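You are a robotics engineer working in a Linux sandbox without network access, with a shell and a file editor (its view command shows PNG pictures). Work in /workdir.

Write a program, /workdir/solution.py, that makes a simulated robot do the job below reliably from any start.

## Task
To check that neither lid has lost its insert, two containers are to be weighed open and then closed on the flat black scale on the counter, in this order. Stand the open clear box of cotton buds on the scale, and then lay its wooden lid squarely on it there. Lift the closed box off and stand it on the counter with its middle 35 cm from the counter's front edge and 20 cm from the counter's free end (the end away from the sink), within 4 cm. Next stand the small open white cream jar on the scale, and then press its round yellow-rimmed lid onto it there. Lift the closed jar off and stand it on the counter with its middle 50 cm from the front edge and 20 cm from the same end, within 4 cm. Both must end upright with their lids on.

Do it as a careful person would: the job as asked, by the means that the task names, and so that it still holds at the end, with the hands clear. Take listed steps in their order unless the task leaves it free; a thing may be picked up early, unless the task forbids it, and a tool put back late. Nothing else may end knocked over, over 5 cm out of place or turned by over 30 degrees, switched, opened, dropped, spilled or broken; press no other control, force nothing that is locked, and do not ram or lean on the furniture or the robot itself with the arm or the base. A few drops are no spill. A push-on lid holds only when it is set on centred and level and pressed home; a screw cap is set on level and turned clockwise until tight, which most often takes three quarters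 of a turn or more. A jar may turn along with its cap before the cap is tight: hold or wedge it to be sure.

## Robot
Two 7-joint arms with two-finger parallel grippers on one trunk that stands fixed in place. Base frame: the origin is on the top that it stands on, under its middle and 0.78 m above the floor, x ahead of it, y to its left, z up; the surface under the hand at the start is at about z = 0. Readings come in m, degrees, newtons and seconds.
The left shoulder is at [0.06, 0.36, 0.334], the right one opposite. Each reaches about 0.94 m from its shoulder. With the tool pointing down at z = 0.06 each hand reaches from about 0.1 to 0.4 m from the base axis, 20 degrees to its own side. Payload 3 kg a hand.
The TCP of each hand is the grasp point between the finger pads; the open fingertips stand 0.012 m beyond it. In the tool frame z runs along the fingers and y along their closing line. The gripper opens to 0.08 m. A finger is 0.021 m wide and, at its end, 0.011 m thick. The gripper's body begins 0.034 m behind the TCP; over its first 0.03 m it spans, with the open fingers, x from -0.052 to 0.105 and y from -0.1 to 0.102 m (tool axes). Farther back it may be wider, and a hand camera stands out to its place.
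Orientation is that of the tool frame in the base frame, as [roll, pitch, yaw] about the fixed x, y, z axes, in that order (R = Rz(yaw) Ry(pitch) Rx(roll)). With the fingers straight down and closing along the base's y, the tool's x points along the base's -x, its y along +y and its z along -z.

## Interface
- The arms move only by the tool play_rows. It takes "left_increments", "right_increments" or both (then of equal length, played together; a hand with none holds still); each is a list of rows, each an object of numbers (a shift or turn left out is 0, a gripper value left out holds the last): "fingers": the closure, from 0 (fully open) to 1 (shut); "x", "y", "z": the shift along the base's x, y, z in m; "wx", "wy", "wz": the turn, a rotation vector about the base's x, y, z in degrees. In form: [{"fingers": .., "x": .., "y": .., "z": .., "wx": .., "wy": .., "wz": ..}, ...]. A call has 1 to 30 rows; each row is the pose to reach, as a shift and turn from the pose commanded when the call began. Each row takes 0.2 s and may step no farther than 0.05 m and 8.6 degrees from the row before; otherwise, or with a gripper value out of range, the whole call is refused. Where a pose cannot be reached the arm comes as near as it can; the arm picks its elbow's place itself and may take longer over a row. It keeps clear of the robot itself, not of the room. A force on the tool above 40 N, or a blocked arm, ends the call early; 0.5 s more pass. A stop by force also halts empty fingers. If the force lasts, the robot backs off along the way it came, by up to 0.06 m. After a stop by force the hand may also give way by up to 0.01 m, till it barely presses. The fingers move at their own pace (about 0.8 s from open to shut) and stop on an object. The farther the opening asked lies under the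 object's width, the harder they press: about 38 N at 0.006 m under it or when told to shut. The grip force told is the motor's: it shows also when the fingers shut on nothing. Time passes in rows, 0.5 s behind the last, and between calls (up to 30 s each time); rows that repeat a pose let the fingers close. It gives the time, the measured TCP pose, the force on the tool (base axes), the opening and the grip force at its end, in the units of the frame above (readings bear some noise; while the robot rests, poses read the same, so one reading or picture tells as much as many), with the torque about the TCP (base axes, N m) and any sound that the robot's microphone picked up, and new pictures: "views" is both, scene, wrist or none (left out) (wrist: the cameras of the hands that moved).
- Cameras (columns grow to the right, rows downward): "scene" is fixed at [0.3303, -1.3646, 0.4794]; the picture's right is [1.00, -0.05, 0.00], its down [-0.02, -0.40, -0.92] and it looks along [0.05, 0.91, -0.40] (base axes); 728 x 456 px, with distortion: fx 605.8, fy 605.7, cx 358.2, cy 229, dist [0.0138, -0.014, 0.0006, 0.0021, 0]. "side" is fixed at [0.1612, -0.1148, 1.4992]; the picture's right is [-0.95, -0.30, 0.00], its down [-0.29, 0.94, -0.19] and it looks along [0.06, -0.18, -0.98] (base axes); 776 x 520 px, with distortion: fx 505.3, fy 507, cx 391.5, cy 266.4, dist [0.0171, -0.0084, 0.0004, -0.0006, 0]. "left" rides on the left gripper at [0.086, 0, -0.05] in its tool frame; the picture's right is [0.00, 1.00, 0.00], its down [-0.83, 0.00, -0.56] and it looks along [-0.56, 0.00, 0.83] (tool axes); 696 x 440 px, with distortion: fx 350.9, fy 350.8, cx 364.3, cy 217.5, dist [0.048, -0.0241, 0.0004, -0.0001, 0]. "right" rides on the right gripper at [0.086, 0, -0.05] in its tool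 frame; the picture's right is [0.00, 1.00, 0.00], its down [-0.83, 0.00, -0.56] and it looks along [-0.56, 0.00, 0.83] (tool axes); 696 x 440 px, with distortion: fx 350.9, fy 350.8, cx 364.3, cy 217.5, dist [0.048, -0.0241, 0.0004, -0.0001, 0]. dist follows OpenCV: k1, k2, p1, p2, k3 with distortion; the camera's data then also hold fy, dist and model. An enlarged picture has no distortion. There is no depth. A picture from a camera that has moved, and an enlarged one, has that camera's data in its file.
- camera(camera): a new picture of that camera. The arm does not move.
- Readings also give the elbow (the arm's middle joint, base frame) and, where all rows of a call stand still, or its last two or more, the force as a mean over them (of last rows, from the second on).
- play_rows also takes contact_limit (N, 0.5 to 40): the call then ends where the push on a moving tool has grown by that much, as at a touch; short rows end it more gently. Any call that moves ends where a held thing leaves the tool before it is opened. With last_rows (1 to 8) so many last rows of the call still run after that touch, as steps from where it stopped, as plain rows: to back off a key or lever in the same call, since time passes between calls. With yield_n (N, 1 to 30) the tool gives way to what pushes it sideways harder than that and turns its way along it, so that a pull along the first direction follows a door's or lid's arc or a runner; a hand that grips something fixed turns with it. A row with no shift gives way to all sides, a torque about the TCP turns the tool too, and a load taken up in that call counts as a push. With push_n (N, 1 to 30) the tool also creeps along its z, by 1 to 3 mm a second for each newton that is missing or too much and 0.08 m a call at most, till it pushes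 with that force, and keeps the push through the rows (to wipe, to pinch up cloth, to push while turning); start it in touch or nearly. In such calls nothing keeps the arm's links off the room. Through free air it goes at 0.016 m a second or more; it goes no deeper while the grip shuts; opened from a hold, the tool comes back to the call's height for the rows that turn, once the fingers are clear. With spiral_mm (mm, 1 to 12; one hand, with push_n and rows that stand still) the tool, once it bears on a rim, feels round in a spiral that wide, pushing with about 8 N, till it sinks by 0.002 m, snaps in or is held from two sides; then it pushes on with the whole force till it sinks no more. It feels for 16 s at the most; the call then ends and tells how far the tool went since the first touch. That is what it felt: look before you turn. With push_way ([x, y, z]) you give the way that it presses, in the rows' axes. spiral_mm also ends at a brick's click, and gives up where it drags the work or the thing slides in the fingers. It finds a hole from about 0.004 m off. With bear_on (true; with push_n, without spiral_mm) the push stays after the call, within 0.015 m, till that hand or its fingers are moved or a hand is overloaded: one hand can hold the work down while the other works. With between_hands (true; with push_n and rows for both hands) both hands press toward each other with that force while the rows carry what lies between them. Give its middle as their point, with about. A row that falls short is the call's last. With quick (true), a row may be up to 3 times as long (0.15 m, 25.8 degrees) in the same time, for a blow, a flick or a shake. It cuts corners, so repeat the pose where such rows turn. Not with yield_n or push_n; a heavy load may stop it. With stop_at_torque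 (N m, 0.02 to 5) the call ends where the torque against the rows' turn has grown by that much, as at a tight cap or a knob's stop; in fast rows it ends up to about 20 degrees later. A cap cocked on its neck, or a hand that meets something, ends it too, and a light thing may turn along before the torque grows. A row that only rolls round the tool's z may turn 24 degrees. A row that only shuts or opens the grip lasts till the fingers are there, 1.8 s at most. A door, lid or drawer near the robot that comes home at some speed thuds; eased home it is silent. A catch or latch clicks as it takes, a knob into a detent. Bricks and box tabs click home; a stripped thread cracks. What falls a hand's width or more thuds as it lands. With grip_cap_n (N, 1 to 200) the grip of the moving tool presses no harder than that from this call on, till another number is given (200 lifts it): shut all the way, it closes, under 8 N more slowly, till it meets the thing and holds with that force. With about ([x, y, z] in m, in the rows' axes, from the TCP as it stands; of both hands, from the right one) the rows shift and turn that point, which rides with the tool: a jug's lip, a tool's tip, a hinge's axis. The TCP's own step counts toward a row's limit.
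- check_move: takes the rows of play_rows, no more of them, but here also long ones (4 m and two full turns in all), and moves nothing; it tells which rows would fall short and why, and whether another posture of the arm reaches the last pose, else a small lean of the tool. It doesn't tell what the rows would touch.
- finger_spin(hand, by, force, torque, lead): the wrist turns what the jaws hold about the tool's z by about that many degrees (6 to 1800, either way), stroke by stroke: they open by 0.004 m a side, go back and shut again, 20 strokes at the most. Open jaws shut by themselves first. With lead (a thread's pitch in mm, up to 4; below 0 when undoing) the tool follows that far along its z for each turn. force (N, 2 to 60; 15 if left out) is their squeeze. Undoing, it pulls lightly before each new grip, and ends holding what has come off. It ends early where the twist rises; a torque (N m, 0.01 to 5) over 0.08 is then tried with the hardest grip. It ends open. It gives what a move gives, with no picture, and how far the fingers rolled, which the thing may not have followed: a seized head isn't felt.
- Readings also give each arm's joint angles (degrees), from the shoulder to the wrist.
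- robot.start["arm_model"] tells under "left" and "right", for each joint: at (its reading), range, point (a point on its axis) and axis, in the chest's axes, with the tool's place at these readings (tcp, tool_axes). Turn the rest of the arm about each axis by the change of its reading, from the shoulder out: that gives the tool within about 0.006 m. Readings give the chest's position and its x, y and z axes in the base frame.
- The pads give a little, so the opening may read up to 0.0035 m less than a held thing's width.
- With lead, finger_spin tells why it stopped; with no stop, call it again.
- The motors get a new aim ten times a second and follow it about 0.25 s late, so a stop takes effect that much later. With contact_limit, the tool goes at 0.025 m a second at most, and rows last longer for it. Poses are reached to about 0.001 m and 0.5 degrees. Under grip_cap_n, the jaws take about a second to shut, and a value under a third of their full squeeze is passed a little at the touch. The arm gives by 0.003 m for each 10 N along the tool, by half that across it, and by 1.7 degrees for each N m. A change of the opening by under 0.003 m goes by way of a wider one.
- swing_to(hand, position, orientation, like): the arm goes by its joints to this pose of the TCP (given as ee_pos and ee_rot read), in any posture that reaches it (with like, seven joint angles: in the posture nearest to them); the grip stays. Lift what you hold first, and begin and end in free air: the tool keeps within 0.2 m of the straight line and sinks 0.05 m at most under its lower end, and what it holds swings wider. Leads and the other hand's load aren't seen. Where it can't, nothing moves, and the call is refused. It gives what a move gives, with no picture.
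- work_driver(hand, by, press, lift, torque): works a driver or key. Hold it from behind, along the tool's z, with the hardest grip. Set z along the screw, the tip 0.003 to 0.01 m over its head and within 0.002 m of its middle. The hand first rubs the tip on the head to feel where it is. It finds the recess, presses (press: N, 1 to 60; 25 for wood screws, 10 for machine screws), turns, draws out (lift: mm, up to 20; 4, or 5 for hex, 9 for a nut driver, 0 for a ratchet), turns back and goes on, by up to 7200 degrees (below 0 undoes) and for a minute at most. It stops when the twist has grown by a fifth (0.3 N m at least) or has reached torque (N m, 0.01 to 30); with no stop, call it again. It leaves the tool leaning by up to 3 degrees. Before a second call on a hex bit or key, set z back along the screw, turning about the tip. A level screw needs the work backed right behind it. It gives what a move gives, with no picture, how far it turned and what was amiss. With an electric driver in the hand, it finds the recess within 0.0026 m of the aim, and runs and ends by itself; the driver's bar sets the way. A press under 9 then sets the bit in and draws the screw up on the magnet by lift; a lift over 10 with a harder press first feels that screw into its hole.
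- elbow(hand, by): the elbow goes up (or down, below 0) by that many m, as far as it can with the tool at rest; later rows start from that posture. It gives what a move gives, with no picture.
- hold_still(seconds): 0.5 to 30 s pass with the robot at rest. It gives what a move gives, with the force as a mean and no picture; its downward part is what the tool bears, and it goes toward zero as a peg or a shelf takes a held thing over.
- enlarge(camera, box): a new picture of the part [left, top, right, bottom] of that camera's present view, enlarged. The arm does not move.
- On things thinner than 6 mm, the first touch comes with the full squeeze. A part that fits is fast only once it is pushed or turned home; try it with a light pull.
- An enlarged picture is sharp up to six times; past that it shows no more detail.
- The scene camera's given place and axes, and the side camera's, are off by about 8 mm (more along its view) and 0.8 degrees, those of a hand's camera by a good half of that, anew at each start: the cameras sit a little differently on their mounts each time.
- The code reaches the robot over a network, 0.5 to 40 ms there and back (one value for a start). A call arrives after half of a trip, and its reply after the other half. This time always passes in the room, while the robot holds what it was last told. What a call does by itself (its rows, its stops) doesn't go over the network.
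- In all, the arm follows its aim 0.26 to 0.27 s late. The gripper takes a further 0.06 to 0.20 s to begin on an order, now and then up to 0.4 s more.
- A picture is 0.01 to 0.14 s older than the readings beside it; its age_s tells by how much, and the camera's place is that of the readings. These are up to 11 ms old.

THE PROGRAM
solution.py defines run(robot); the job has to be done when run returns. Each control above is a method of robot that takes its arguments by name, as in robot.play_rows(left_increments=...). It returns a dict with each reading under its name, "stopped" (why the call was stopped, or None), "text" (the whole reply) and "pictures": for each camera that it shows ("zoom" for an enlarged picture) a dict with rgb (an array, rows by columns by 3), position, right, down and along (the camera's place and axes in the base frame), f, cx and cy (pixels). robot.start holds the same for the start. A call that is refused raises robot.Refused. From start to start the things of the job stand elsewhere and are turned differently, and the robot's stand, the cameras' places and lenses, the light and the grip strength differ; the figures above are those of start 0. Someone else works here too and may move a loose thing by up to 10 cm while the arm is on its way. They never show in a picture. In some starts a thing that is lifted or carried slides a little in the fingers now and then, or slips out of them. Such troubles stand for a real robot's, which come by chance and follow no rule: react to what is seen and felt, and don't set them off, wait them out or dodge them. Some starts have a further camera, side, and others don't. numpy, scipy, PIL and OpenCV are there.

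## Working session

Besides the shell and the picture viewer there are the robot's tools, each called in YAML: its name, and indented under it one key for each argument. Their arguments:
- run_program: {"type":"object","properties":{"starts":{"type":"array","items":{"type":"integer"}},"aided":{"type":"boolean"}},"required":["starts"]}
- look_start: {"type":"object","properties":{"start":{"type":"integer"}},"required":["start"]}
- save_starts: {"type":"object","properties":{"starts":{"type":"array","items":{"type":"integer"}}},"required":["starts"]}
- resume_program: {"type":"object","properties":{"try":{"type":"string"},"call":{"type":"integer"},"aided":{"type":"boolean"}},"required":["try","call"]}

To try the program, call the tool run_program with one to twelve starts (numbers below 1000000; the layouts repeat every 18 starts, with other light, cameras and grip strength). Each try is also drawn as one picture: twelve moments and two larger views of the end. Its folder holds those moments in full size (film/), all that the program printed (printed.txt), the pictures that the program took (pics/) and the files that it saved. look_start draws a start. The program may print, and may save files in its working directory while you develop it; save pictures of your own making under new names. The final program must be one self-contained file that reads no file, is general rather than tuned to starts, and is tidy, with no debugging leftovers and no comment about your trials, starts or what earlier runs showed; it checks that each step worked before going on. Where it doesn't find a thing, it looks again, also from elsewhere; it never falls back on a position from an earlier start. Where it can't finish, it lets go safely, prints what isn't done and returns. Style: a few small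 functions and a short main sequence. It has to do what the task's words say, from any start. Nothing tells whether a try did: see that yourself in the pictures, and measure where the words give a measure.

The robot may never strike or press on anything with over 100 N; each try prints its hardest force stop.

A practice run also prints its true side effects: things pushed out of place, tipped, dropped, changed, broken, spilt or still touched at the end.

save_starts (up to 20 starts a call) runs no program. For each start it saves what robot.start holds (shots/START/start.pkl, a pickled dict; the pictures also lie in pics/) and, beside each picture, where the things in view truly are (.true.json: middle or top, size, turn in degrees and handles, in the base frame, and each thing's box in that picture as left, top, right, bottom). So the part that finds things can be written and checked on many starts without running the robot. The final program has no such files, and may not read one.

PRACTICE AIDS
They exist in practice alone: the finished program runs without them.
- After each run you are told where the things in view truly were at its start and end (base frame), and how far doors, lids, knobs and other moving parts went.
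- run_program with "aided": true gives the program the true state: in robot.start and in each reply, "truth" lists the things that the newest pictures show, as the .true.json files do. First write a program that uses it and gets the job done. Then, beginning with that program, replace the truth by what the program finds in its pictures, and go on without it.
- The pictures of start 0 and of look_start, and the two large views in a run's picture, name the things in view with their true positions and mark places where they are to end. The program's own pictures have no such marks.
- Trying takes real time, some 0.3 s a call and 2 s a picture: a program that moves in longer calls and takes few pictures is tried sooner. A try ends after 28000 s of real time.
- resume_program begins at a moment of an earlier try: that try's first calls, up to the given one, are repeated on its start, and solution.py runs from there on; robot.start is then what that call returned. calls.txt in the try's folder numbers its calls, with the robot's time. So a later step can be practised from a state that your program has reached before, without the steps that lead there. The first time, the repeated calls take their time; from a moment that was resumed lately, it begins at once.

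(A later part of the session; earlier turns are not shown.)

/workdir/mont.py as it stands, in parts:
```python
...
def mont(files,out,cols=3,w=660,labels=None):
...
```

```bash
cd /workdir; ls; cat lib0.py; cat geo.py; cat mont.py; ls runs; ls runs/008_start18
```

```text
geo.py
lib0.py
mont.py
pics
runs
shots
solution.py
start0
summ.py
v
import numpy as np, cv2, time, pickle, os
from scipy.spatial.transform import Rotation as Rot
def down(yaw, lean=0, roll=0):
    # yaw: heading of camera's view; lean>0 : fingers point toward heading
    return Rot.from_euler('z',yaw,degrees=True)*Rot.from_euler('y',-lean,degrees=True)*Rot.from_euler('x',roll,degrees=True)*Rot.from_euler('y',180,degrees=True)
class B:
    def __init__(s,robot): s.r=robot; s.last=robot.start
    def pose(s,h): return np.array(s.last[h+'_ee_pos']),Rot.from_euler('xyz',s.last[h+'_ee_rot'],degrees=True)
    def row(s,h,p,R,f=1.0):
        p0,R0=s.pose(h); d=(np.array(p)-p0)*f; w=(R*R0.inv()).as_rotvec(degrees=True)*f
        return dict(x=d[0],y=d[1],z=d[2],wx=w[0],wy=w[1],wz=w[2])
    def move(s,h,p,R=None,step=0.04,fingers=None,**k):
        p0,R0=s.pose(h); R=R0 if R is None else R
        n=max(1,int(np.ceil(max(np.linalg.norm(np.array(p)-p0)/step,np.degrees((R*R0.inv()).magnitude())/8))))
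        rows=[s.row(h,p,R,(i+1)/n) for i in range(n)]
        if fingers is not None:
            for r in rows: r['fingers']=fingers
        s.last=s.r.play_rows(**{h+'_increments':rows},**k); return s.last
    def shot(s,c,name):
        p=s.r.camera(camera=c)['pictures'][c]; pickle.dump(p,open(name+'.pkl','wb')); return p
def truth(r,n):
    return [t for t in r['truth'] if t['name']==n][0]
def fmt(r,h): return f"pos {r[h+'_ee_pos']} rot {r[h+'_ee_rot']} F {r[h+'_contact_force']} T {r[h+'_ft_torque']} gap {r[h+'_finger_gap']} gf {r[h+'_finger_force']} stop {r['stopped']} | "+' ; '.join(l for l in r['text'].split('\n') if not l.startswith(('left_','right_','t:','chest','left joints','right joints')))
def grip(b,h,f,**k):
    b.last=b.r.play_rows(**{h+'_increments':[{'fingers':f}]*2},**k); print('grip',fmt(b.last,h)); return b.last
def settle(b,h,p,R):
    for i in range(3):
        b.move(h,p,R)
        q,Q=b.pose(h)
        if np.linalg.norm(q-p)<0.0005: break
    print('settle',i,(q-p).round(4),(Q*R.inv()).as_rotvec(degrees=True).round(2))
def look(b,h,name,names=()):
    r=b.r.camera(camera=h); pickle.dump((r['pictures'][h],r.get('truth')),open(name+'.pkl','wb'))
    T={}
    for t in r.get('truth',[]):
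        n=t['name']
        if n=='lid' and t['size'][0]>0.05: n='ylid'
        T[n]=t
        if n in names: print('   ',name,n,t['centre'],t['size'],t['yaw'],t['tilt'],t['foot_top_z'])
    return T
def zoom(b,cam,p,half=0.08):
    c=b.r.start['pictures'][cam]; d=np.array(p)-c['position']; z=d@c['along']
    u=d@c['right']/z*c['f']+c['cx']; v=d@c['down']/z*c['f']+c['cy']; s=half/z*c['f']
    H,W=c['rgb'].shape[:2]
    b.r.enlarge(camera=cam,box=[int(max(0,u-s)),int(max(0,v-s*.63)),int(min(W,u+s)),int(min(H,v+s*.63))])
def view(b,h,target,dist,yaw,lean):
    R=down(yaw,lean); al=R.apply([-0.5627,0,0.8266]); cam=np.array(target)-al*dist
    return b.move(h,cam-R.apply([0.086,0,-0.05]),R)
BOX,WL,JAR,YL='cotton bud box','cotton bud box lid','body butter jar','ylid'
import numpy as np,cv2,pickle,json
def K(p): return np.array([[p['f'],0,p['cx']],[0,p.get('fy',p['f']),p['cy']],[0,0,1.]])
def Rm(p): return np.array([p['right'],p['down'],p['along']],float)
def proj(p,X):
    X=np.asarray(X,float); c=(X.reshape(-1,3)-p['position'])@Rm(p).T
    x=c[:,:2]/np.maximum(c[:,2:],1e-3); d=np.asarray(p.get('dist',np.zeros(5)))
    r2=np.minimum((x**2).sum(1),2.5); k=1+d[0]*r2+d[1]*r2**2
    u=x[:,0]*k+2*d[2]*x[:,0]*x[:,1]+d[3]*(r2+2*x[:,0]**2); v=x[:,1]*k+d[2]*(r2+2*x[:,1]**2)+2*d[3]*x[:,0]*x[:,1]
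    return np.stack([u*p['f']+p['cx'],v*p.get('fy',p['f'])+p['cy']],-1).reshape(X.shape[:-1]+(2,))
def ray(p,uv):
    x=cv2.undistortPoints(np.asarray(uv,float).reshape(-1,1,2),K(p),np.asarray(p.get('dist',np.zeros(5)),float)).reshape(-1,2)
    return np.c_[x,np.ones(len(x))]@Rm(p)
def hit(p,uv,ax,val):
    r=ray(p,uv); t=(val-p['position'][ax])/r[:,ax]; return p['position']+r*t[:,None]
def ortho(p,o,u,v,w,h):
    g=np.array(o)+np.arange(w)[None,:,None]*np.array(u)+np.arange(h)[:,None,None]*np.array(v)
    m=proj(p,g).astype(np.float32); return cv2.remap(p['rgb'],m[...,0],m[...,1],cv2.INTER_LINEAR)
def loadpic(f):
    p=json.load(open(f[:-4]+'.json')); p={k:(np.array(v) if isinstance(v,list) else v) for k,v in p.items()}
    p['rgb']=cv2.imread(f)[...,::-1].copy(); return p
import sys,cv2,numpy as np
def mont(files,out,cols=3,w=660,labels=None):
    ims=[]
    for i,f in enumerate(files):
        im=cv2.imread(f) if isinstance(f,str) else f
        if im is None: im=np.zeros((440,696,3),np.uint8)
        h=int(im.shape[0]*w/im.shape[1]); im=cv2.resize(im,(w,h),interpolation=cv2.INTER_AREA if w<im.shape[1] else cv2.INTER_CUBIC)
        l=labels[i] if labels else (f[-32:] if isinstance(f,str) else str(i))
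        cv2.putText(im,l,(4,14),0,0.45,(0,255,255),1)
        ims.append(im)
    H=max(i.shape[0] for i in ims)
    ims=[np.pad(i,((0,H-i.shape[0]),(0,0),(0,0))) for i in ims]
    while len(ims)%cols: ims.append(np.zeros_like(ims[0]))
    cv2.imwrite(out,np.vstack([np.hstack(ims[i:i+cols]) for i in range(0,len(ims),cols)]))
if __name__=='__main__':
    mont(sys.argv[4:],sys.argv[1],int(sys.argv[2]),int(sys.argv[3]))
002_start13
003_start4
004_start13
005_start5
006_start5
007_start5
008_start18
008_start19
008_start20
008_start21
008_start24
008_start25
008_start26
008_start27
008_start31
008_start32
008_start34
008_start35
calls.txt
film
film.png
home_left.pkl
home_right.pkl
pics
printed.txt
solution.py
sv_right_0_0.pkl
sv_right_0_1.pkl
sv_right_0_2.pkl
sv_right_0_3.pkl
sv_right_0_4.pkl
sv_right_0_5.pkl
sv_right_0_6.pkl
sv_right_1_0.pkl
sv_right_1_1.pkl
sv_right_1_2.pkl
sv_right_1_3.pkl
sv_right_1_4.pkl
sv_right_1_5.pkl
sv_right_1_6.pkl
```

```bash
cd /workdir; cat solution.py; cat summ.py; python summ.py 0
```

```text
import numpy as np, cv2, time, pickle, os
from scipy.spatial.transform import Rotation as Rot
def down(yaw, lean=0, roll=0):
    # yaw: heading of camera's view; lean>0 : fingers point toward heading
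    return Rot.from_euler('z',yaw,degrees=True)*Rot.from_euler('y',-lean,degrees=True)*Rot.from_euler('x',roll,degrees=True)*Rot.from_euler('y',180,degrees=True)
class B:
    def __init__(s,robot): s.r=robot; s.last=robot.start
    def pose(s,h): return np.array(s.last[h+'_ee_pos']),Rot.from_euler('xyz',s.last[h+'_ee_rot'],degrees=True)
    def row(s,h,p,R,f=1.0):
        p0,R0=s.pose(h); d=(np.array(p)-p0)*f; w=(R*R0.inv()).as_rotvec(degrees=True)*f
        return dict(x=d[0],y=d[1],z=d[2],wx=w[0],wy=w[1],wz=w[2])
    def move(s,h,p,R=None,step=0.04,fingers=None,**k):
        p0,R0=s.pose(h); R=R0 if R is None else R
        n=max(1,int(np.ceil(max(np.linalg.norm(np.array(p)-p0)/step,np.degrees((R*R0.inv()).magnitude())/8))))
        rows=[s.row(h,p,R,(i+1)/n) for i in range(n)]
        if fingers is not None:
            for r in rows: r['fingers']=fingers
        s.last=s.r.play_rows(**{h+'_increments':rows},**k); return s.last
    def shot(s,c,name):
        p=s.r.camera(camera=c)['pictures'][c]; pickle.dump(p,open(name+'.pkl','wb')); return p
def truth(r,n):
    return [t for t in r['truth'] if t['name']==n][0]
def fmt(r,h): return f"pos {r[h+'_ee_pos']} rot {r[h+'_ee_rot']} F {r[h+'_contact_force']} T {r[h+'_ft_torque']} gap {r[h+'_finger_gap']} gf {r[h+'_finger_force']} stop {r['stopped']} | "+' ; '.join(l for l in r['text'].split('\n') if not l.startswith(('left_','right_','t:','chest','left joints','right joints')))
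def grip(b,h,f,**k):
    b.last=b.r.play_rows(**{h+'_increments':[{'fingers':f}]*2},**k); print('grip',fmt(b.last,h)); return b.last
def settle(b,h,p,R):
    for i in range(3):
        b.move(h,p,R)
        q,Q=b.pose(h)
        if np.linalg.norm(q-p)<0.0005: break
    print('settle',i,(q-p).round(4),(Q*R.inv()).as_rotvec(degrees=True).round(2))
def look(b,h,name,names=()):
    r=b.r.camera(camera=h); pickle.dump((r['pictures'][h],r.get('truth')),open(name+'.pkl','wb'))
    T={}
    for t in r.get('truth',[]):
        n=t['name']
        if n=='lid' and t['size'][0]>0.05: n='ylid'
        T[n]=t
        if n in names: print('   ',name,n,t['centre'],t['size'],t['yaw'],t['tilt'],t['foot_top_z'])
    return T
def zoom(b,cam,p,half=0.08):
    c=b.r.start['pictures'][cam]; d=np.array(p)-c['position']; z=d@c['along']
    u=d@c['right']/z*c['f']+c['cx']; v=d@c['down']/z*c['f']+c['cy']; s=half/z*c['f']
    H,W=c['rgb'].shape[:2]
    b.r.enlarge(camera=cam,box=[int(max(0,u-s)),int(max(0,v-s*.63)),int(min(W,u+s)),int(min(H,v+s*.63))])
def view(b,h,target,dist,yaw,lean):
    R=down(yaw,lean); al=R.apply([-0.5627,0,0.8266]); cam=np.array(target)-al*dist
    return b.move(h,cam-R.apply([0.086,0,-0.05]),R)
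BOX,WL,JAR,YL='cotton bud box','cotton bud box lid','body butter jar','ylid'
def both(b,targets,**k):
    n=1
    for h,(p,R) in targets.items():
        p0,R0=b.pose(h); n=max(n,int(np.ceil(max(np.linalg.norm(np.array(p)-p0)/0.045,np.degrees((R*R0.inv()).magnitude())/8))))
    b.last=b.r.play_rows(**{h+'_increments':[b.row(h,p,R,(i+1)/n) for i in range(n)] for h,(p,R) in targets.items()},**k); return b.last
def run(robot):
    b=B(robot); T={}
    def keep(r,h,name):
        for t in r['truth']:
            n=t['name']
            if n=='lid' and t['size'][0]>0.05: n='ylid'
            T[n]=t
        pickle.dump(dict(pic=r['pictures'][h],hand=h,pos=r[h+'_ee_pos'],rot=r[h+'_ee_rot'],gap=r[h+'_finger_gap'],truth=dict(T)),open(name+'.pkl','wb'))
    SG={'left':1,'right':-1}; home={h:([0.40,0.42*s,0.48],down(0,-34)) for h,s in SG.items()}
    both(b,{h:([b.pose(h)[0][0]-0.04,b.pose(h)[0][1],0.42],down(0)) for h in SG})
    r=both(b,home,views='wrist')
    for h in SG: keep(r,h,'home_'+h)
    ys=T['bathroom scale pan']['top'][1]-0.018
    Y=ys+np.array([-0.24,-0.12,0,0.12,0.24,0.36,0.48])
    for h,s in SG.items():
        mine=[y for y in Y if y*s>=-0.1]
        if len(mine)<3: continue
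        for k,(x,lean) in enumerate(((0.36,-45),(0.42,-15))):
            for i,y in enumerate(mine if k==0 else mine[::-1]):
                r=b.move(h,[x,y,0.48],down(0,lean),step=0.045,views='wrist'); keep(r,h,f'sv_{h}_{k}_{i}')
                print(h,k,round(y,2),r['stopped'],r[h+'_ee_pos'])
        b.move(h,*home[h],step=0.045)
    h='right' if ys<-0.3 else 'left'; s=SG[h]
    hub=np.array([0.35,ys,0.2]); b.move(h,[0.38,ys,0.4],down(0)); b.move(h,hub,down(0))
    for n,z in ((YL,0.075),(WL,0.075),(BOX,0.085)):
        c=T[n]['centre']; yaw=(T[n]['yaw']+90)%180-90 if n==BOX else 0
        if abs(yaw)>35 and c[0]>0.47: yaw=np.sign(yaw)*35
        if n==YL: yaw=-35
        b.move(h,[0.42,c[1]*0.7+ys*0.3,0.11],down(yaw))
        r=b.move(h,[c[0]+0.003,c[1]-0.002,z],down(yaw),views='wrist'); keep(r,h,'hover_'+n.replace(' ','_'))
        b.move(h,[0.42,c[1]*0.7+ys*0.3,0.11],down(yaw))
    if ys>-0.3:
        j=T[JAR]['centre']; az=np.degrees(np.arctan2(j[1]-0.36,j[0]-0.06))
        b.move(h,[0.3,ys+0.08,0.12],down(-50,-20))
        for lean,dy in [(l,d) for l in (-15,-25,-35,-45) for d in (15,0,30,-30)]:
            R=down(az+dy,lean); P=([0.22,j[1]-0.02,0.1],[j[0],j[1],0.092])
            if 'short' not in robot.check_move(left_increments=[b.row(h,p,R) for p in P])['text']:
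                b.move(h,P[0],R); r=b.move(h,P[1],R,views='wrist'); keep(r,h,'hover_jar'); print('jar',lean,dy); break
import json,glob,pickle,sys
for s in map(int,sys.argv[1:]):
    T={}
    for f in glob.glob(f'shots/{s}/pics/*.true.json'):
        for t in json.load(open(f))['things']:
            T.setdefault(t['name'],t)
    st=pickle.load(open(f'shots/{s}/start.pkl','rb'))
    print('==',s,list(st['pictures']), 'L',st['left_ee_pos'],'R',st['right_ee_pos'],st['chest position'], st['arm_model']['right']['point'][0], 'scene',st['pictures']['scene']['position'],st['pictures']['scene']['along'])
    for n,t in T.items():
        if any(k in n for k in ['cotton','butter','scale','counter']):
            print('   ',n,t.get('centre',t.get('top')),t.get('size'),t.get('yaw'))
    print('    others:',[(n,t['centre'][:2]) for n,t in T.items() if not any(k in n for k in ['cotton','butter','scale','counter'])])
== 0 ['scene', 'right', 'left', 'side'] L [0.4786, -0.0798, 0.2684] R [0.3507, -0.5197, 0.2856] [0.0, -0.0002, 0.3339] [0.06, -0.36, 0.0] scene [ 0.3303 -1.3646  0.4794] [ 0.0484  0.9147 -0.4013]
    cotton bud box [0.472, -0.376, 0.02] [0.09, 0.07, 0.04] -174.0
    bathroom scale pan [0.27, -0.572, 0.024] [0.276, 0.22] 0.0
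    cotton bud box lid [0.625, -0.608, 0.006] [0.092, 0.072, 0.011] -57.0
    bathroom counter [0.32, -0.215, 0.0] [0.74, 1.62] 0.0
    body butter jar [0.138, -0.136, 0.025] [0.064, 0.064, 0.049] 95.0
    bathroom scale [0.27, -0.59, 0.012] [0.3, 0.3, 0.024] 0.0
    others: [('soap pump', [0.414, -0.08]), ('soap pump collar', [0.43, -0.08]), ('tilting mirror glass', [0.6, 0.03]), ('soap dispenser', [0.43, -0.08]), ('lid', [0.61, -0.29]), ('tumbler', [0.5, -0.2]), ('toothpaste tube', [0.63, -0.15]), ('stand mirror', [0.6, 0.03]), ('mouthwash bottle', [0.61, -0.29]), ('plastic cup', [0.28, 0.035])]
```

```bash
cd /workdir; cat > sv.py <<'E'
import pickle,glob,sys,cv2,numpy as np
from mont import mont
s=sys.argv[1]
fs=sorted(glob.glob(f'runs/008_start{s}/home*.pkl'))+sorted(glob.glob(f'runs/008_start{s}/sv*.pkl'))
mont([pickle.load(open(f,'rb'))['pic']['rgb'][...,::-1].copy() for f in fs],'v/sv.png',4,480,[f.split('/')[-1] for f in fs])
E
python sv.py 18; cp v/sv.png v/sv18.png; python sv.py 19; cp v/sv.png v/sv19.png; python - <<'E'
import pickle
d=pickle.load(open('/workdir/runs/008_start18/sv_right_0_0.pkl','rb'))
print({k:(v if k!='rgb' else v.shape) for k,v in d['pic'].items()})
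st=pickle.load(open('/workdir/shots/0/start.pkl','rb'))
print(st.keys()); print(st['arm_model'])
E
```

```text
{'position': array([ 0.3331, -0.8327,  0.5745]), 'right': array([0.0011, 1.    , 0.0013]), 'down': array([ 9.836e-01, -9.000e-04, -1.804e-01]), 'along': array([-0.1804,  0.0015, -0.9836]), 'f': 350.9, 'cx': 364.3, 'cy': 217.5, 'fy': 350.8, 'dist': array([ 0.048 , -0.0241,  0.0004, -0.0001,  0.    ]), 'model': 'radial', 'age_s': 0.101, 'rgb': (440, 696, 3)}
dict_keys(['stopped', 'text', 't', 'left_ee_pos', 'left_ee_rot', 'left_contact_force', 'left_ft_torque', 'left_finger_gap', 'left_finger_force', 'left_joint angles', 'left_elbow', 'right_ee_pos', 'right_ee_rot', 'right_contact_force', 'right_ft_torque', 'right_finger_gap', 'right_finger_force', 'right_joint angles', 'right_elbow', 'chest position', 'chest axes', 'pictures', 'arm_model'])
{'left': {'at': [43.99, 13.65, 2.6, 110.35, -0.74, 56.01, 46.93], 'range': [[-164.0, 164.0], [-99.0, 99.0], [-164.0, 164.0], [6.0, 174.0], [-164.0, 164.0], [-33.0, 179.0], [-209.0, 119.0]], 'point': [[0.06, 0.36, 0.0], [0.06, 0.36, 0.0], [0.1137, 0.3082, 0.3071], [0.1687, 0.2499, 0.2876], [0.4184, -0.0156, 0.1414], [0.4184, -0.0156, 0.1414], [0.4786, -0.0799, 0.0344]], 'axis': [[0.0, 0.0, -1.0], [0.6945, 0.7195, 0.0], [-0.1699, 0.1639, -0.9717], [0.7254, 0.6882, -0.0107], [-0.5663, 0.6057, 0.559], [0.7304, 0.683, 0.0], [0.0, 0.0001, 1.0]], 'slides': [False, False, False, False, False, False, False], 'tcp': [0.4786, -0.0799, -0.0656], 'tool_axes': [[-1.0, -0.0001, 0.0], [-0.0001, 1.0, -0.0001], [0.0, -0.0001, -1.0]]}, 'right': {'at': [-32.6, -36.56, 3.9, 160.16, 2.79, 56.37, -31.02], 'range': [[-164.0, 164.0], [-99.0, 99.0], [-164.0, 164.0], [6.0, 174.0], [-164.0, 164.0], [-33.0, 179.0], [-209.0, 119.0]], 'point': [[0.06, -0.36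, 0.0], [0.06, -0.36, 0.0], [-0.0986, -0.2586, 0.2539], [-0.0398, -0.2895, 0.3029], [0.2753, -0.4743, 0.1588], [0.2753, -0.4743, 0.1588], [0.3507, -0.5196, 0.0518]], 'axis': [[0.0, 0.0, 1.0], [0.5388, 0.8424, 0.0], [-0.5018, 0.3209, 0.8033], [0.4916, 0.8699, -0.0405], [0.7135, -0.429, -0.554], [0.5153, 0.857, 0.0], [0.0, 0.0001, -1.0]], 'slides': [False, False, False, False, False, False, False], 'tcp': [0.3507, -0.5196, -0.0482], 'tool_axes': [[-1.0, 0.0, 0.0], [0.0, 1.0, 0.0001], [0.0, 0.0001, -1.0]]}}
```

View /workdir/v/sv18.png

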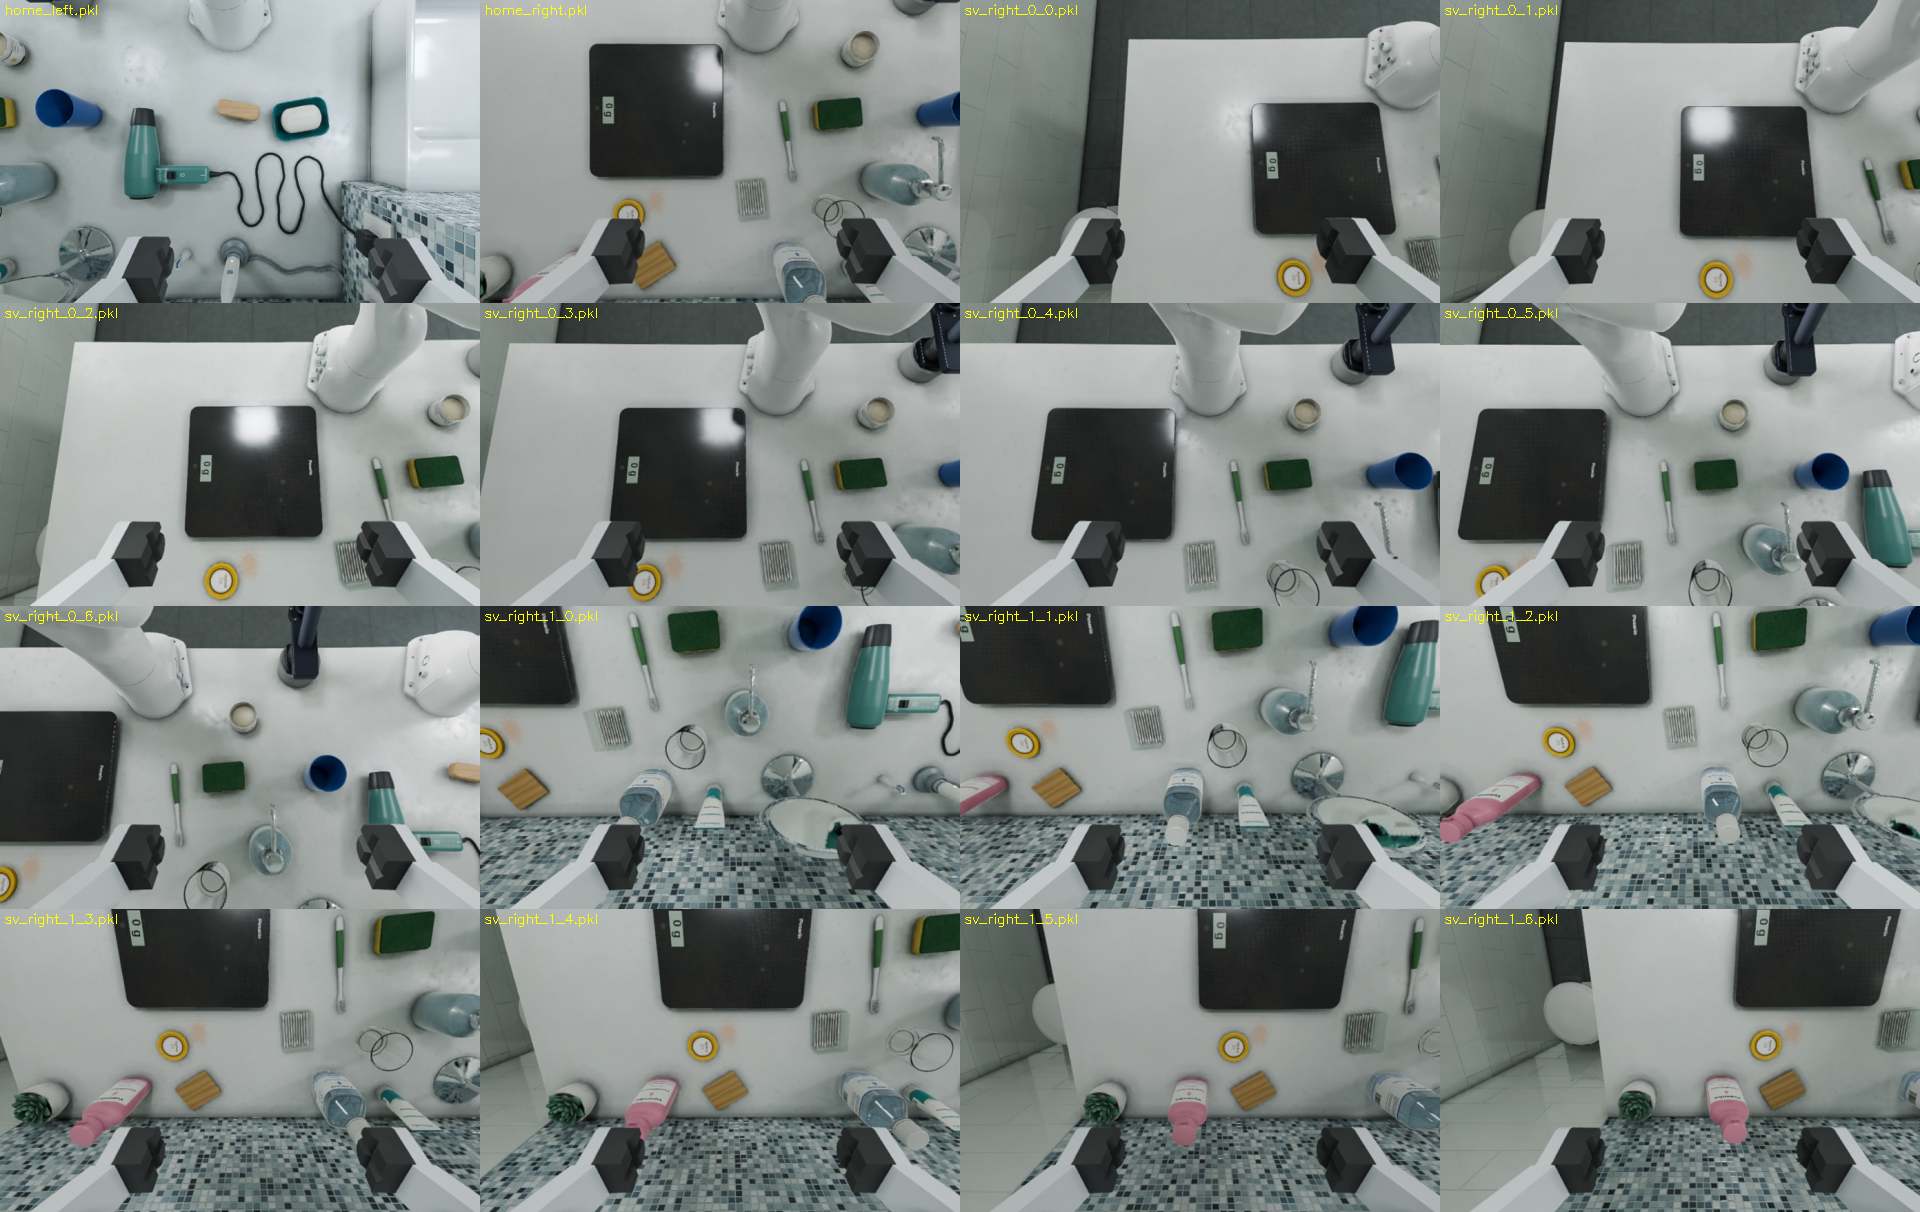

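View /workdir/v/sv19.png

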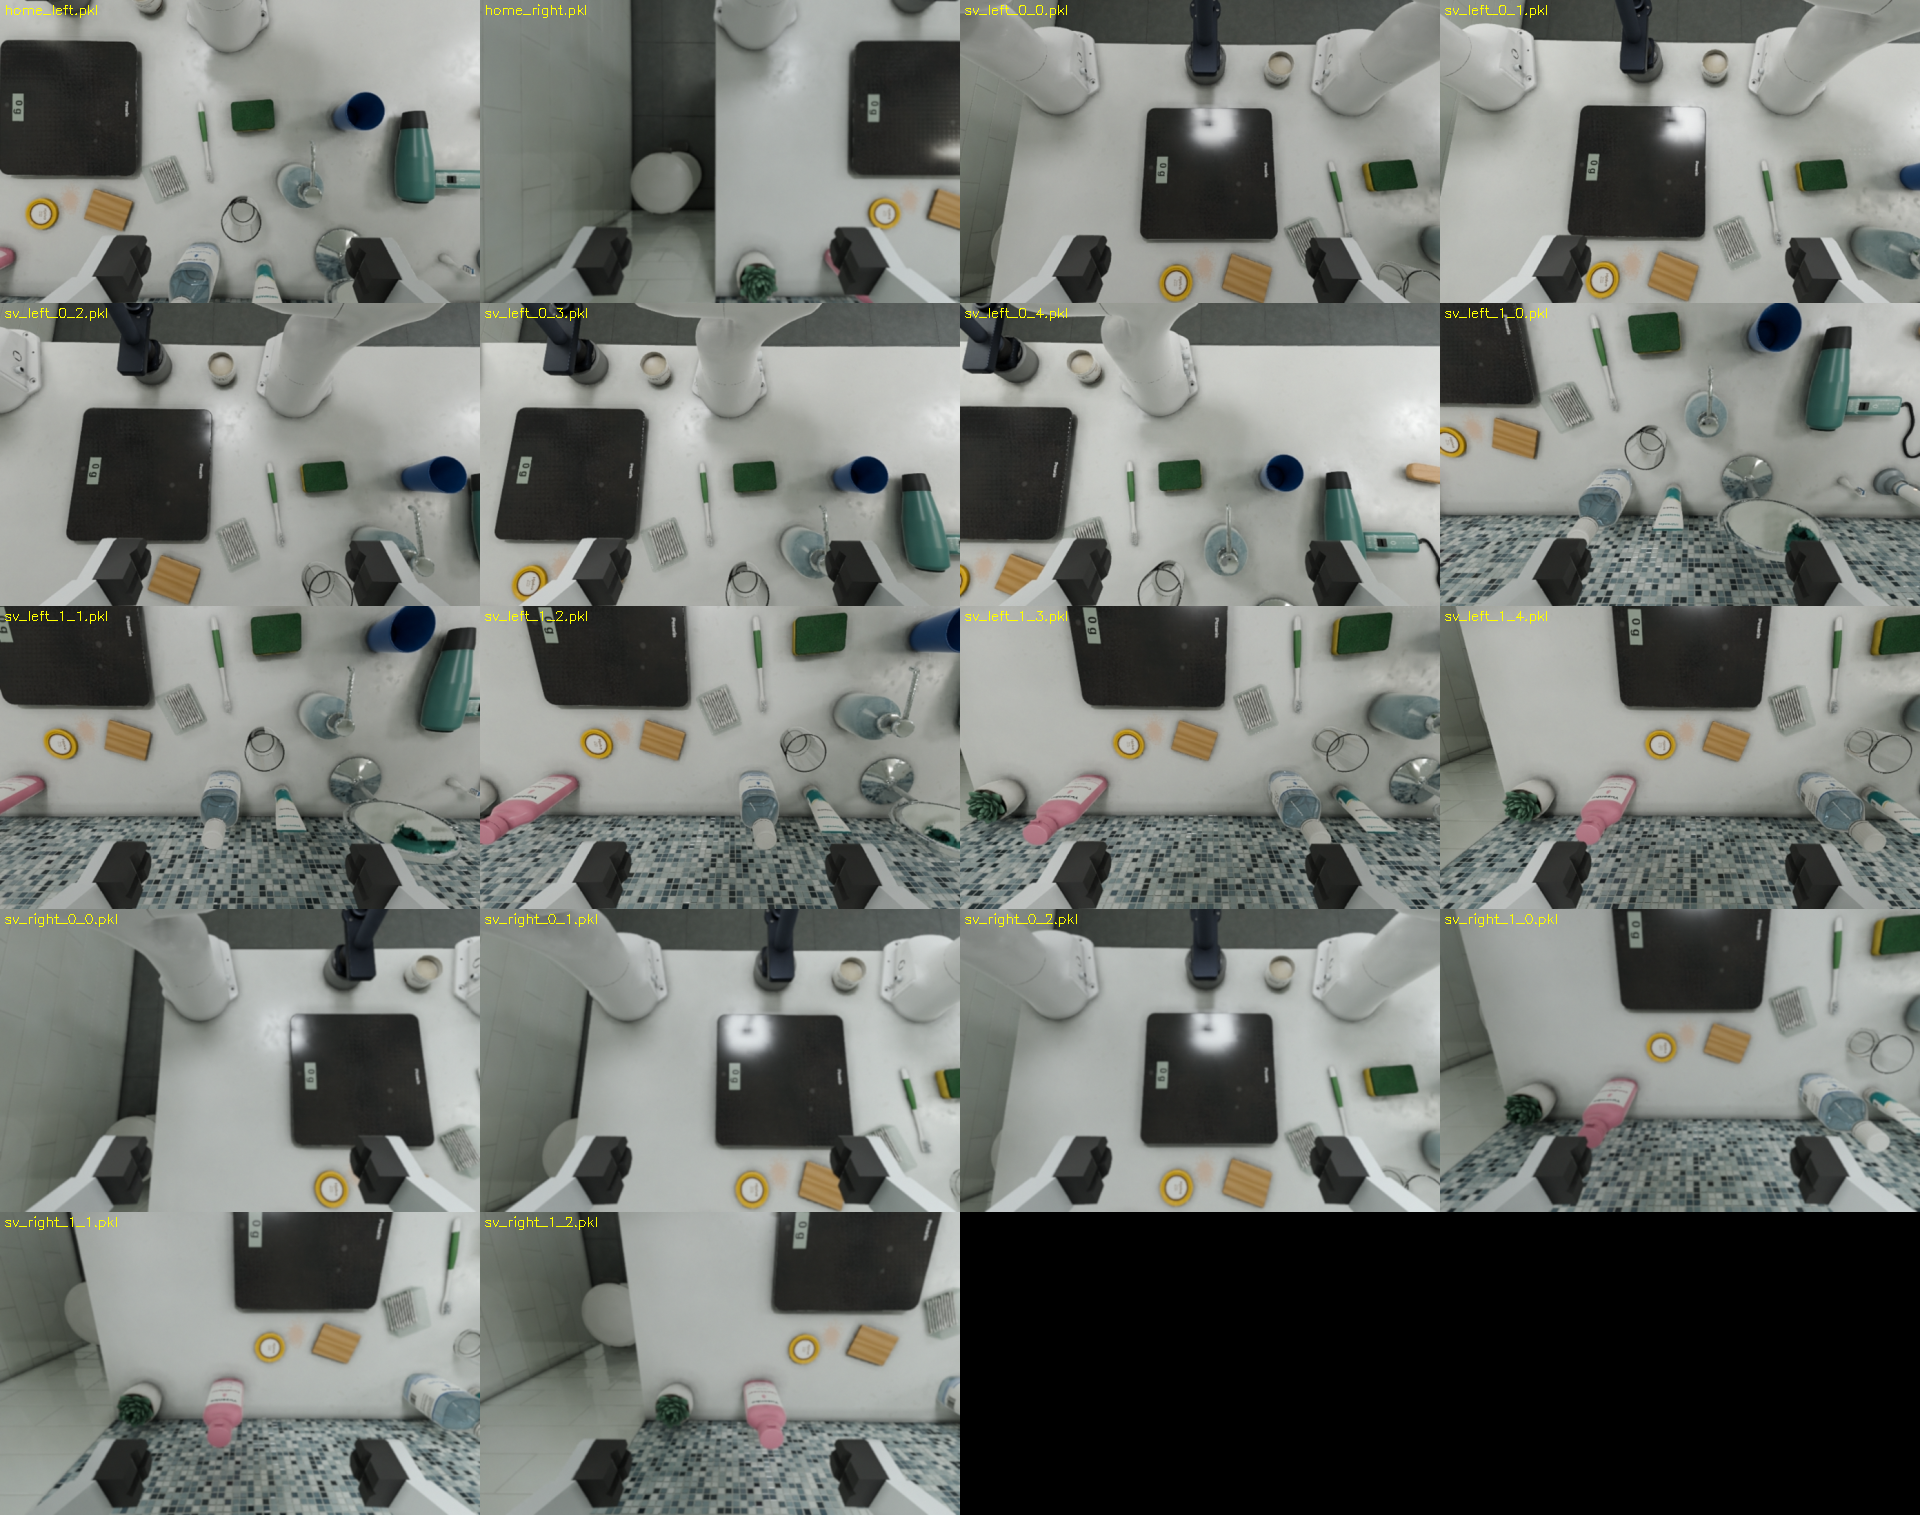

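```bash
cd /workdir; cat > lay.py <<'E'
import json,glob,pickle,numpy as np
def layout(s):
    T={}
    for f in glob.glob(f'/workdir/shots/{s%18}/pics/*.true.json'):
        for t in json.load(open(f))['things']:
            n=t['name']
            if n=='lid' and t['size'][0]>0.05: n='ylid'
            T.setdefault(n,t)
    return T
if __name__=='__main__':
  for s in range(18):
    T=layout(s); ys=T['bathroom scale']['centre'][1]
    g=lambda n:(f"({T[n]['centre'][0]:.3f},{T[n]['centre'][1]:.3f}|{T[n]['centre'][1]-ys:+.3f}) {(T[n]['yaw']+90)%180-90:+.0f}" if n in T else '-')
    st=pickle.load(open(f'shots/{s}/start.pkl','rb'))
    print(s,ys,'box',g('cotton bud box'),'wl',g('cotton bud box lid'),'jar',g('body butter jar')[:-3],'L',np.round(st['left_ee_pos'],2),'R',np.round(st['right_ee_pos'],2))
E
python lay.py; python - <<'E'
import sys; sys.path.insert(0,'/workdir')
from lay import *
A={}
for s in range(18):
    T=layout(s); ys=T['bathroom scale']['centre'][1]
    for n,t in T.items():
        if 'centre' in t: A.setdefault(n,set()).add((round(t['centre'][0],2),round(t['centre'][1]-ys,2),round(t['centre'][2],3),tuple(t['size']),t.get('yaw')))
for n,v in A.items():
    if len(v)<4: print(n,v)
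E
```

```text
0 -0.59 box (0.472,-0.376|+0.214) +6 wl (0.625,-0.608|-0.018) -57 jar (0.138,-0.136|+0.454)  L [ 0.48 -0.08  0.27] R [ 0.35 -0.52  0.29]Traceback (most recent call last):
  File "/workdir/lay.py", line 12, in <module>
    T=layout(s); ys=T['bathroom scale']['centre'][1]
                    ~^^^^^^^^^^^^^^^^^^
KeyError: 'bathroom scale'
Traceback (most recent call last):
  File "<stdin>", line 7, in <module>
KeyError: 'size'
```

```bash
cd /workdir; cat > lay.py <<'E'
import json,glob,pickle,numpy as np
def layout(s):
    T={}
    for f in glob.glob(f'/workdir/shots/{s%18}/pics/*.true.json'):
        for t in json.load(open(f))['things']:
            n=t['name']
            if n=='lid' and t['size'][0]>0.05: n='ylid'
            T.setdefault(n,t)
    for f in glob.glob(f'/workdir/runs/008_start{s%18+18}/sv*.pkl'):
        for n,t in pickle.load(open(f,'rb'))['truth'].items(): T.setdefault(n,t)
    ys=T['bathroom scale']['centre'][1] if 'bathroom scale' in T else round(T['bathroom scale pan']['top'][1]-0.018,3)
    return T,ys
if __name__=='__main__':
  for s in range(18):
    T,ys=layout(s)
    g=lambda n:(f"({T[n]['centre'][0]:.3f},{T[n]['centre'][1]:.3f}|{T[n]['centre'][1]-ys:+.3f}) {(T[n]['yaw']+90)%180-90:+.0f}" if n in T else '-    ')
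    st=pickle.load(open(f'shots/{s}/start.pkl','rb'))
    print(s,ys,'box',g('cotton bud box'),'wl',g('cotton bud box lid'),'jar',g('body butter jar')[:-4],'L',np.round(st['left_ee_pos'],2),'R',np.round(st['right_ee_pos'],2))
E
python lay.py; python - <<'E'
import sys; sys.path.insert(0,'/workdir')
from lay import *
A={}
for s in range(18):
    T,ys=layout(s)
    for n,t in T.items():
        if 'centre' in t and 'size' in t: A.setdefault(n,set()).add((round(t['centre'][0],2),round(t['centre'][1]-ys,2),round(t['centre'][2],3),tuple(t['size']),t.get('yaw')))
for n,v in A.items():
    if len(v)<4: print(n,list(v)[0],len(v))
E
```

```text
0 -0.59 box (0.472,-0.376|+0.214) +6 wl (0.625,-0.608|-0.018) -57 jar (0.138,-0.136|+0.454) L [ 0.48 -0.08  0.27] R [ 0.35 -0.52  0.29]
1 0.01 box (0.426,0.226|+0.216) +23 wl (0.500,0.092|+0.082) +72 jar (0.017,0.180|+0.170) L [0.61 0.29 0.27] R [ 0.55 -0.28  0.28]
2 -0.09 box (0.475,0.110|+0.200) +0 wl (0.643,-0.014|+0.076) +76 jar (0.173,0.153|+0.243) L [0.58 0.21 0.33] R [ 0.52 -0.26  0.23]
3 -0.69 box (0.475,-0.490|+0.200) +0 wl (0.631,-0.677|+0.013) -16 jar (0.111,-0.226|+0.464) L [ 0.48 -0.03  0.28] R [ 0.35 -0.46  0.31]
4 -0.04 box (0.409,0.175|+0.215) +80 wl (0.598,-0.003|+0.037) -2 jar (0.198,0.163|+0.203 L [0.62 0.27 0.28] R [ 0.6  -0.33  0.31]
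5 -0.04 box (0.475,0.160|+0.200) +0 wl (0.537,0.054|+0.094) +3 jar (0.265,0.180|+0.220) L [0.61 0.27 0.25] R [ 0.48 -0.2   0.28]
6 -0.59 box (0.493,-0.383|+0.207) -21 wl (0.483,-0.549|+0.041) -90 jar (0.054,-0.150|+0.440) L [ 0.61 -0.    0.32] R [ 0.43 -0.52  0.23]
7 0.01 box (0.475,0.210|+0.200) +0 wl (0.599,0.141|+0.131) -51 jar (0.174,0.247|+0.237) L [0.55 0.39 0.28] R [ 0.58 -0.21  0.33]
8 -0.09 box (0.475,0.110|+0.200) +0 wl (0.617,-0.025|+0.065) +47 jar (0.074,0.224|+0.314) L [0.6  0.13 0.26] R [ 0.57 -0.36  0.24]
9 -0.09 box (0.475,0.110|+0.200) +0 wl (0.618,0.021|+0.111) +46 jar (0.105,0.222|+0.312) L [0.63 0.25 0.31] R [ 0.6  -0.29  0.31]
10 -0.09 box (0.475,0.110|+0.200) +0 wl (0.617,-0.058|+0.032) -21 jar (0.159,0.174|+0.264 L [0.62 0.21 0.24] R [ 0.48 -0.27  0.29]
11 -0.09 box (0.468,0.125|+0.215) +24 wl (0.491,-0.031|+0.059) +28 jar (0.024,0.136|+0.226) L [0.48 0.08 0.26] R [ 0.44 -0.29  0.26]
12 0.01 box (0.458,0.214|+0.204) +2 wl (0.557,0.047|+0.037) -29 jar (0.040,0.215|+0.205) L [0.49 0.35 0.31] R [ 0.61 -0.17  0.32]
13 0.01 box (0.494,0.190|+0.180) +27 wl (0.489,0.067|+0.057) +14 jar (-0.014,0.140|+0.130) L [0.61 0.19 0.26] R [ 0.51 -0.23  0.32]
14 -0.09 box (0.483,0.092|+0.182) -11 wl (0.605,-0.043|+0.047) +28 jar (0.000,0.219|+0.309) L [0.58 0.24 0.24] R [ 0.48 -0.22  0.24]
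15 0.01 box (0.475,0.210|+0.200) +0 wl (0.500,0.054|+0.044) -39 jar (0.213,0.217|+0.207) L [0.61 0.27 0.31] R [ 0.5  -0.19  0.24]
16 0.01 box (0.489,0.220|+0.210) +70 wl (0.643,0.035|+0.025) -65 jar (0.167,0.222|+0.212) L [0.54 0.29 0.32] R [ 0.61 -0.15  0.31]
17 -0.09 box (0.475,0.110|+0.200) +0 wl (0.609,-0.008|+0.082) +32 jar (0.018,0.173|+0.263) L [0.64 0.21 0.25] R [ 0.56 -0.29  0.29]
soap pump collar (0.43, 0.51, 0.076, (0.037, 0.036, 0.132), 0.0) 1
soap dispenser (0.43, 0.51, 0.068, (0.082, 0.082, 0.135), 0.0) 1
lid (0.61, 0.3, 0.202, (0.038, 0.038, 0.03), -90.0) 1
tumbler (0.5, 0.39, 0.046, (0.08, 0.078, 0.092), -90.0) 1
toothpaste tube (0.63, 0.44, 0.083, (0.056, 0.036, 0.165), -90.0) 1
bathroom scale (0.27, 0.0, 0.012, (0.3, 0.3, 0.024), 0.0) 1
stand mirror (0.6, 0.62, 0.097, (0.124, 0.185, 0.195), 0.0) 1
mouthwash bottle (0.61, 0.3, 0.107, (0.076, 0.076, 0.213), -90.0) 1
plastic cup (0.28, 0.62, 0.05, (0.074, 0.072, 0.1), -90.0) 1
worn brush head (0.6, 0.96, 0.202, (0.021, 0.021, 0.08), 0.0) 1
hair dryer plug (0.51, 1.2, 0.17, (0.036, 0.04, 0.043), 0.0) 1
toothbrush charger plug (0.63, 1.2, 0.17, (0.036, 0.04, 0.043), 0.0) 1
electric toothbrush (0.6, 0.96, 0.096, (0.029, 0.029, 0.168), 0.0) 1
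conditioner bottle (0.61, -0.17, 0.097, (0.076, 0.044, 0.195), -90.0) 1
succulent (0.64, -0.37, 0.053, (0.084, 0.084, 0.105), -90.0) 1
ylid (0.51, -0.07, 0.005, (0.072, 0.072, 0.01), 0.0) 1
hair dryer (0.37, 0.83, 0.033, (0.196, 0.205, 0.072), -180.0) 1
toothbrush (0.34, 0.3, 0.008, (0.19, 0.015, 0.017), 8.0) 1
```

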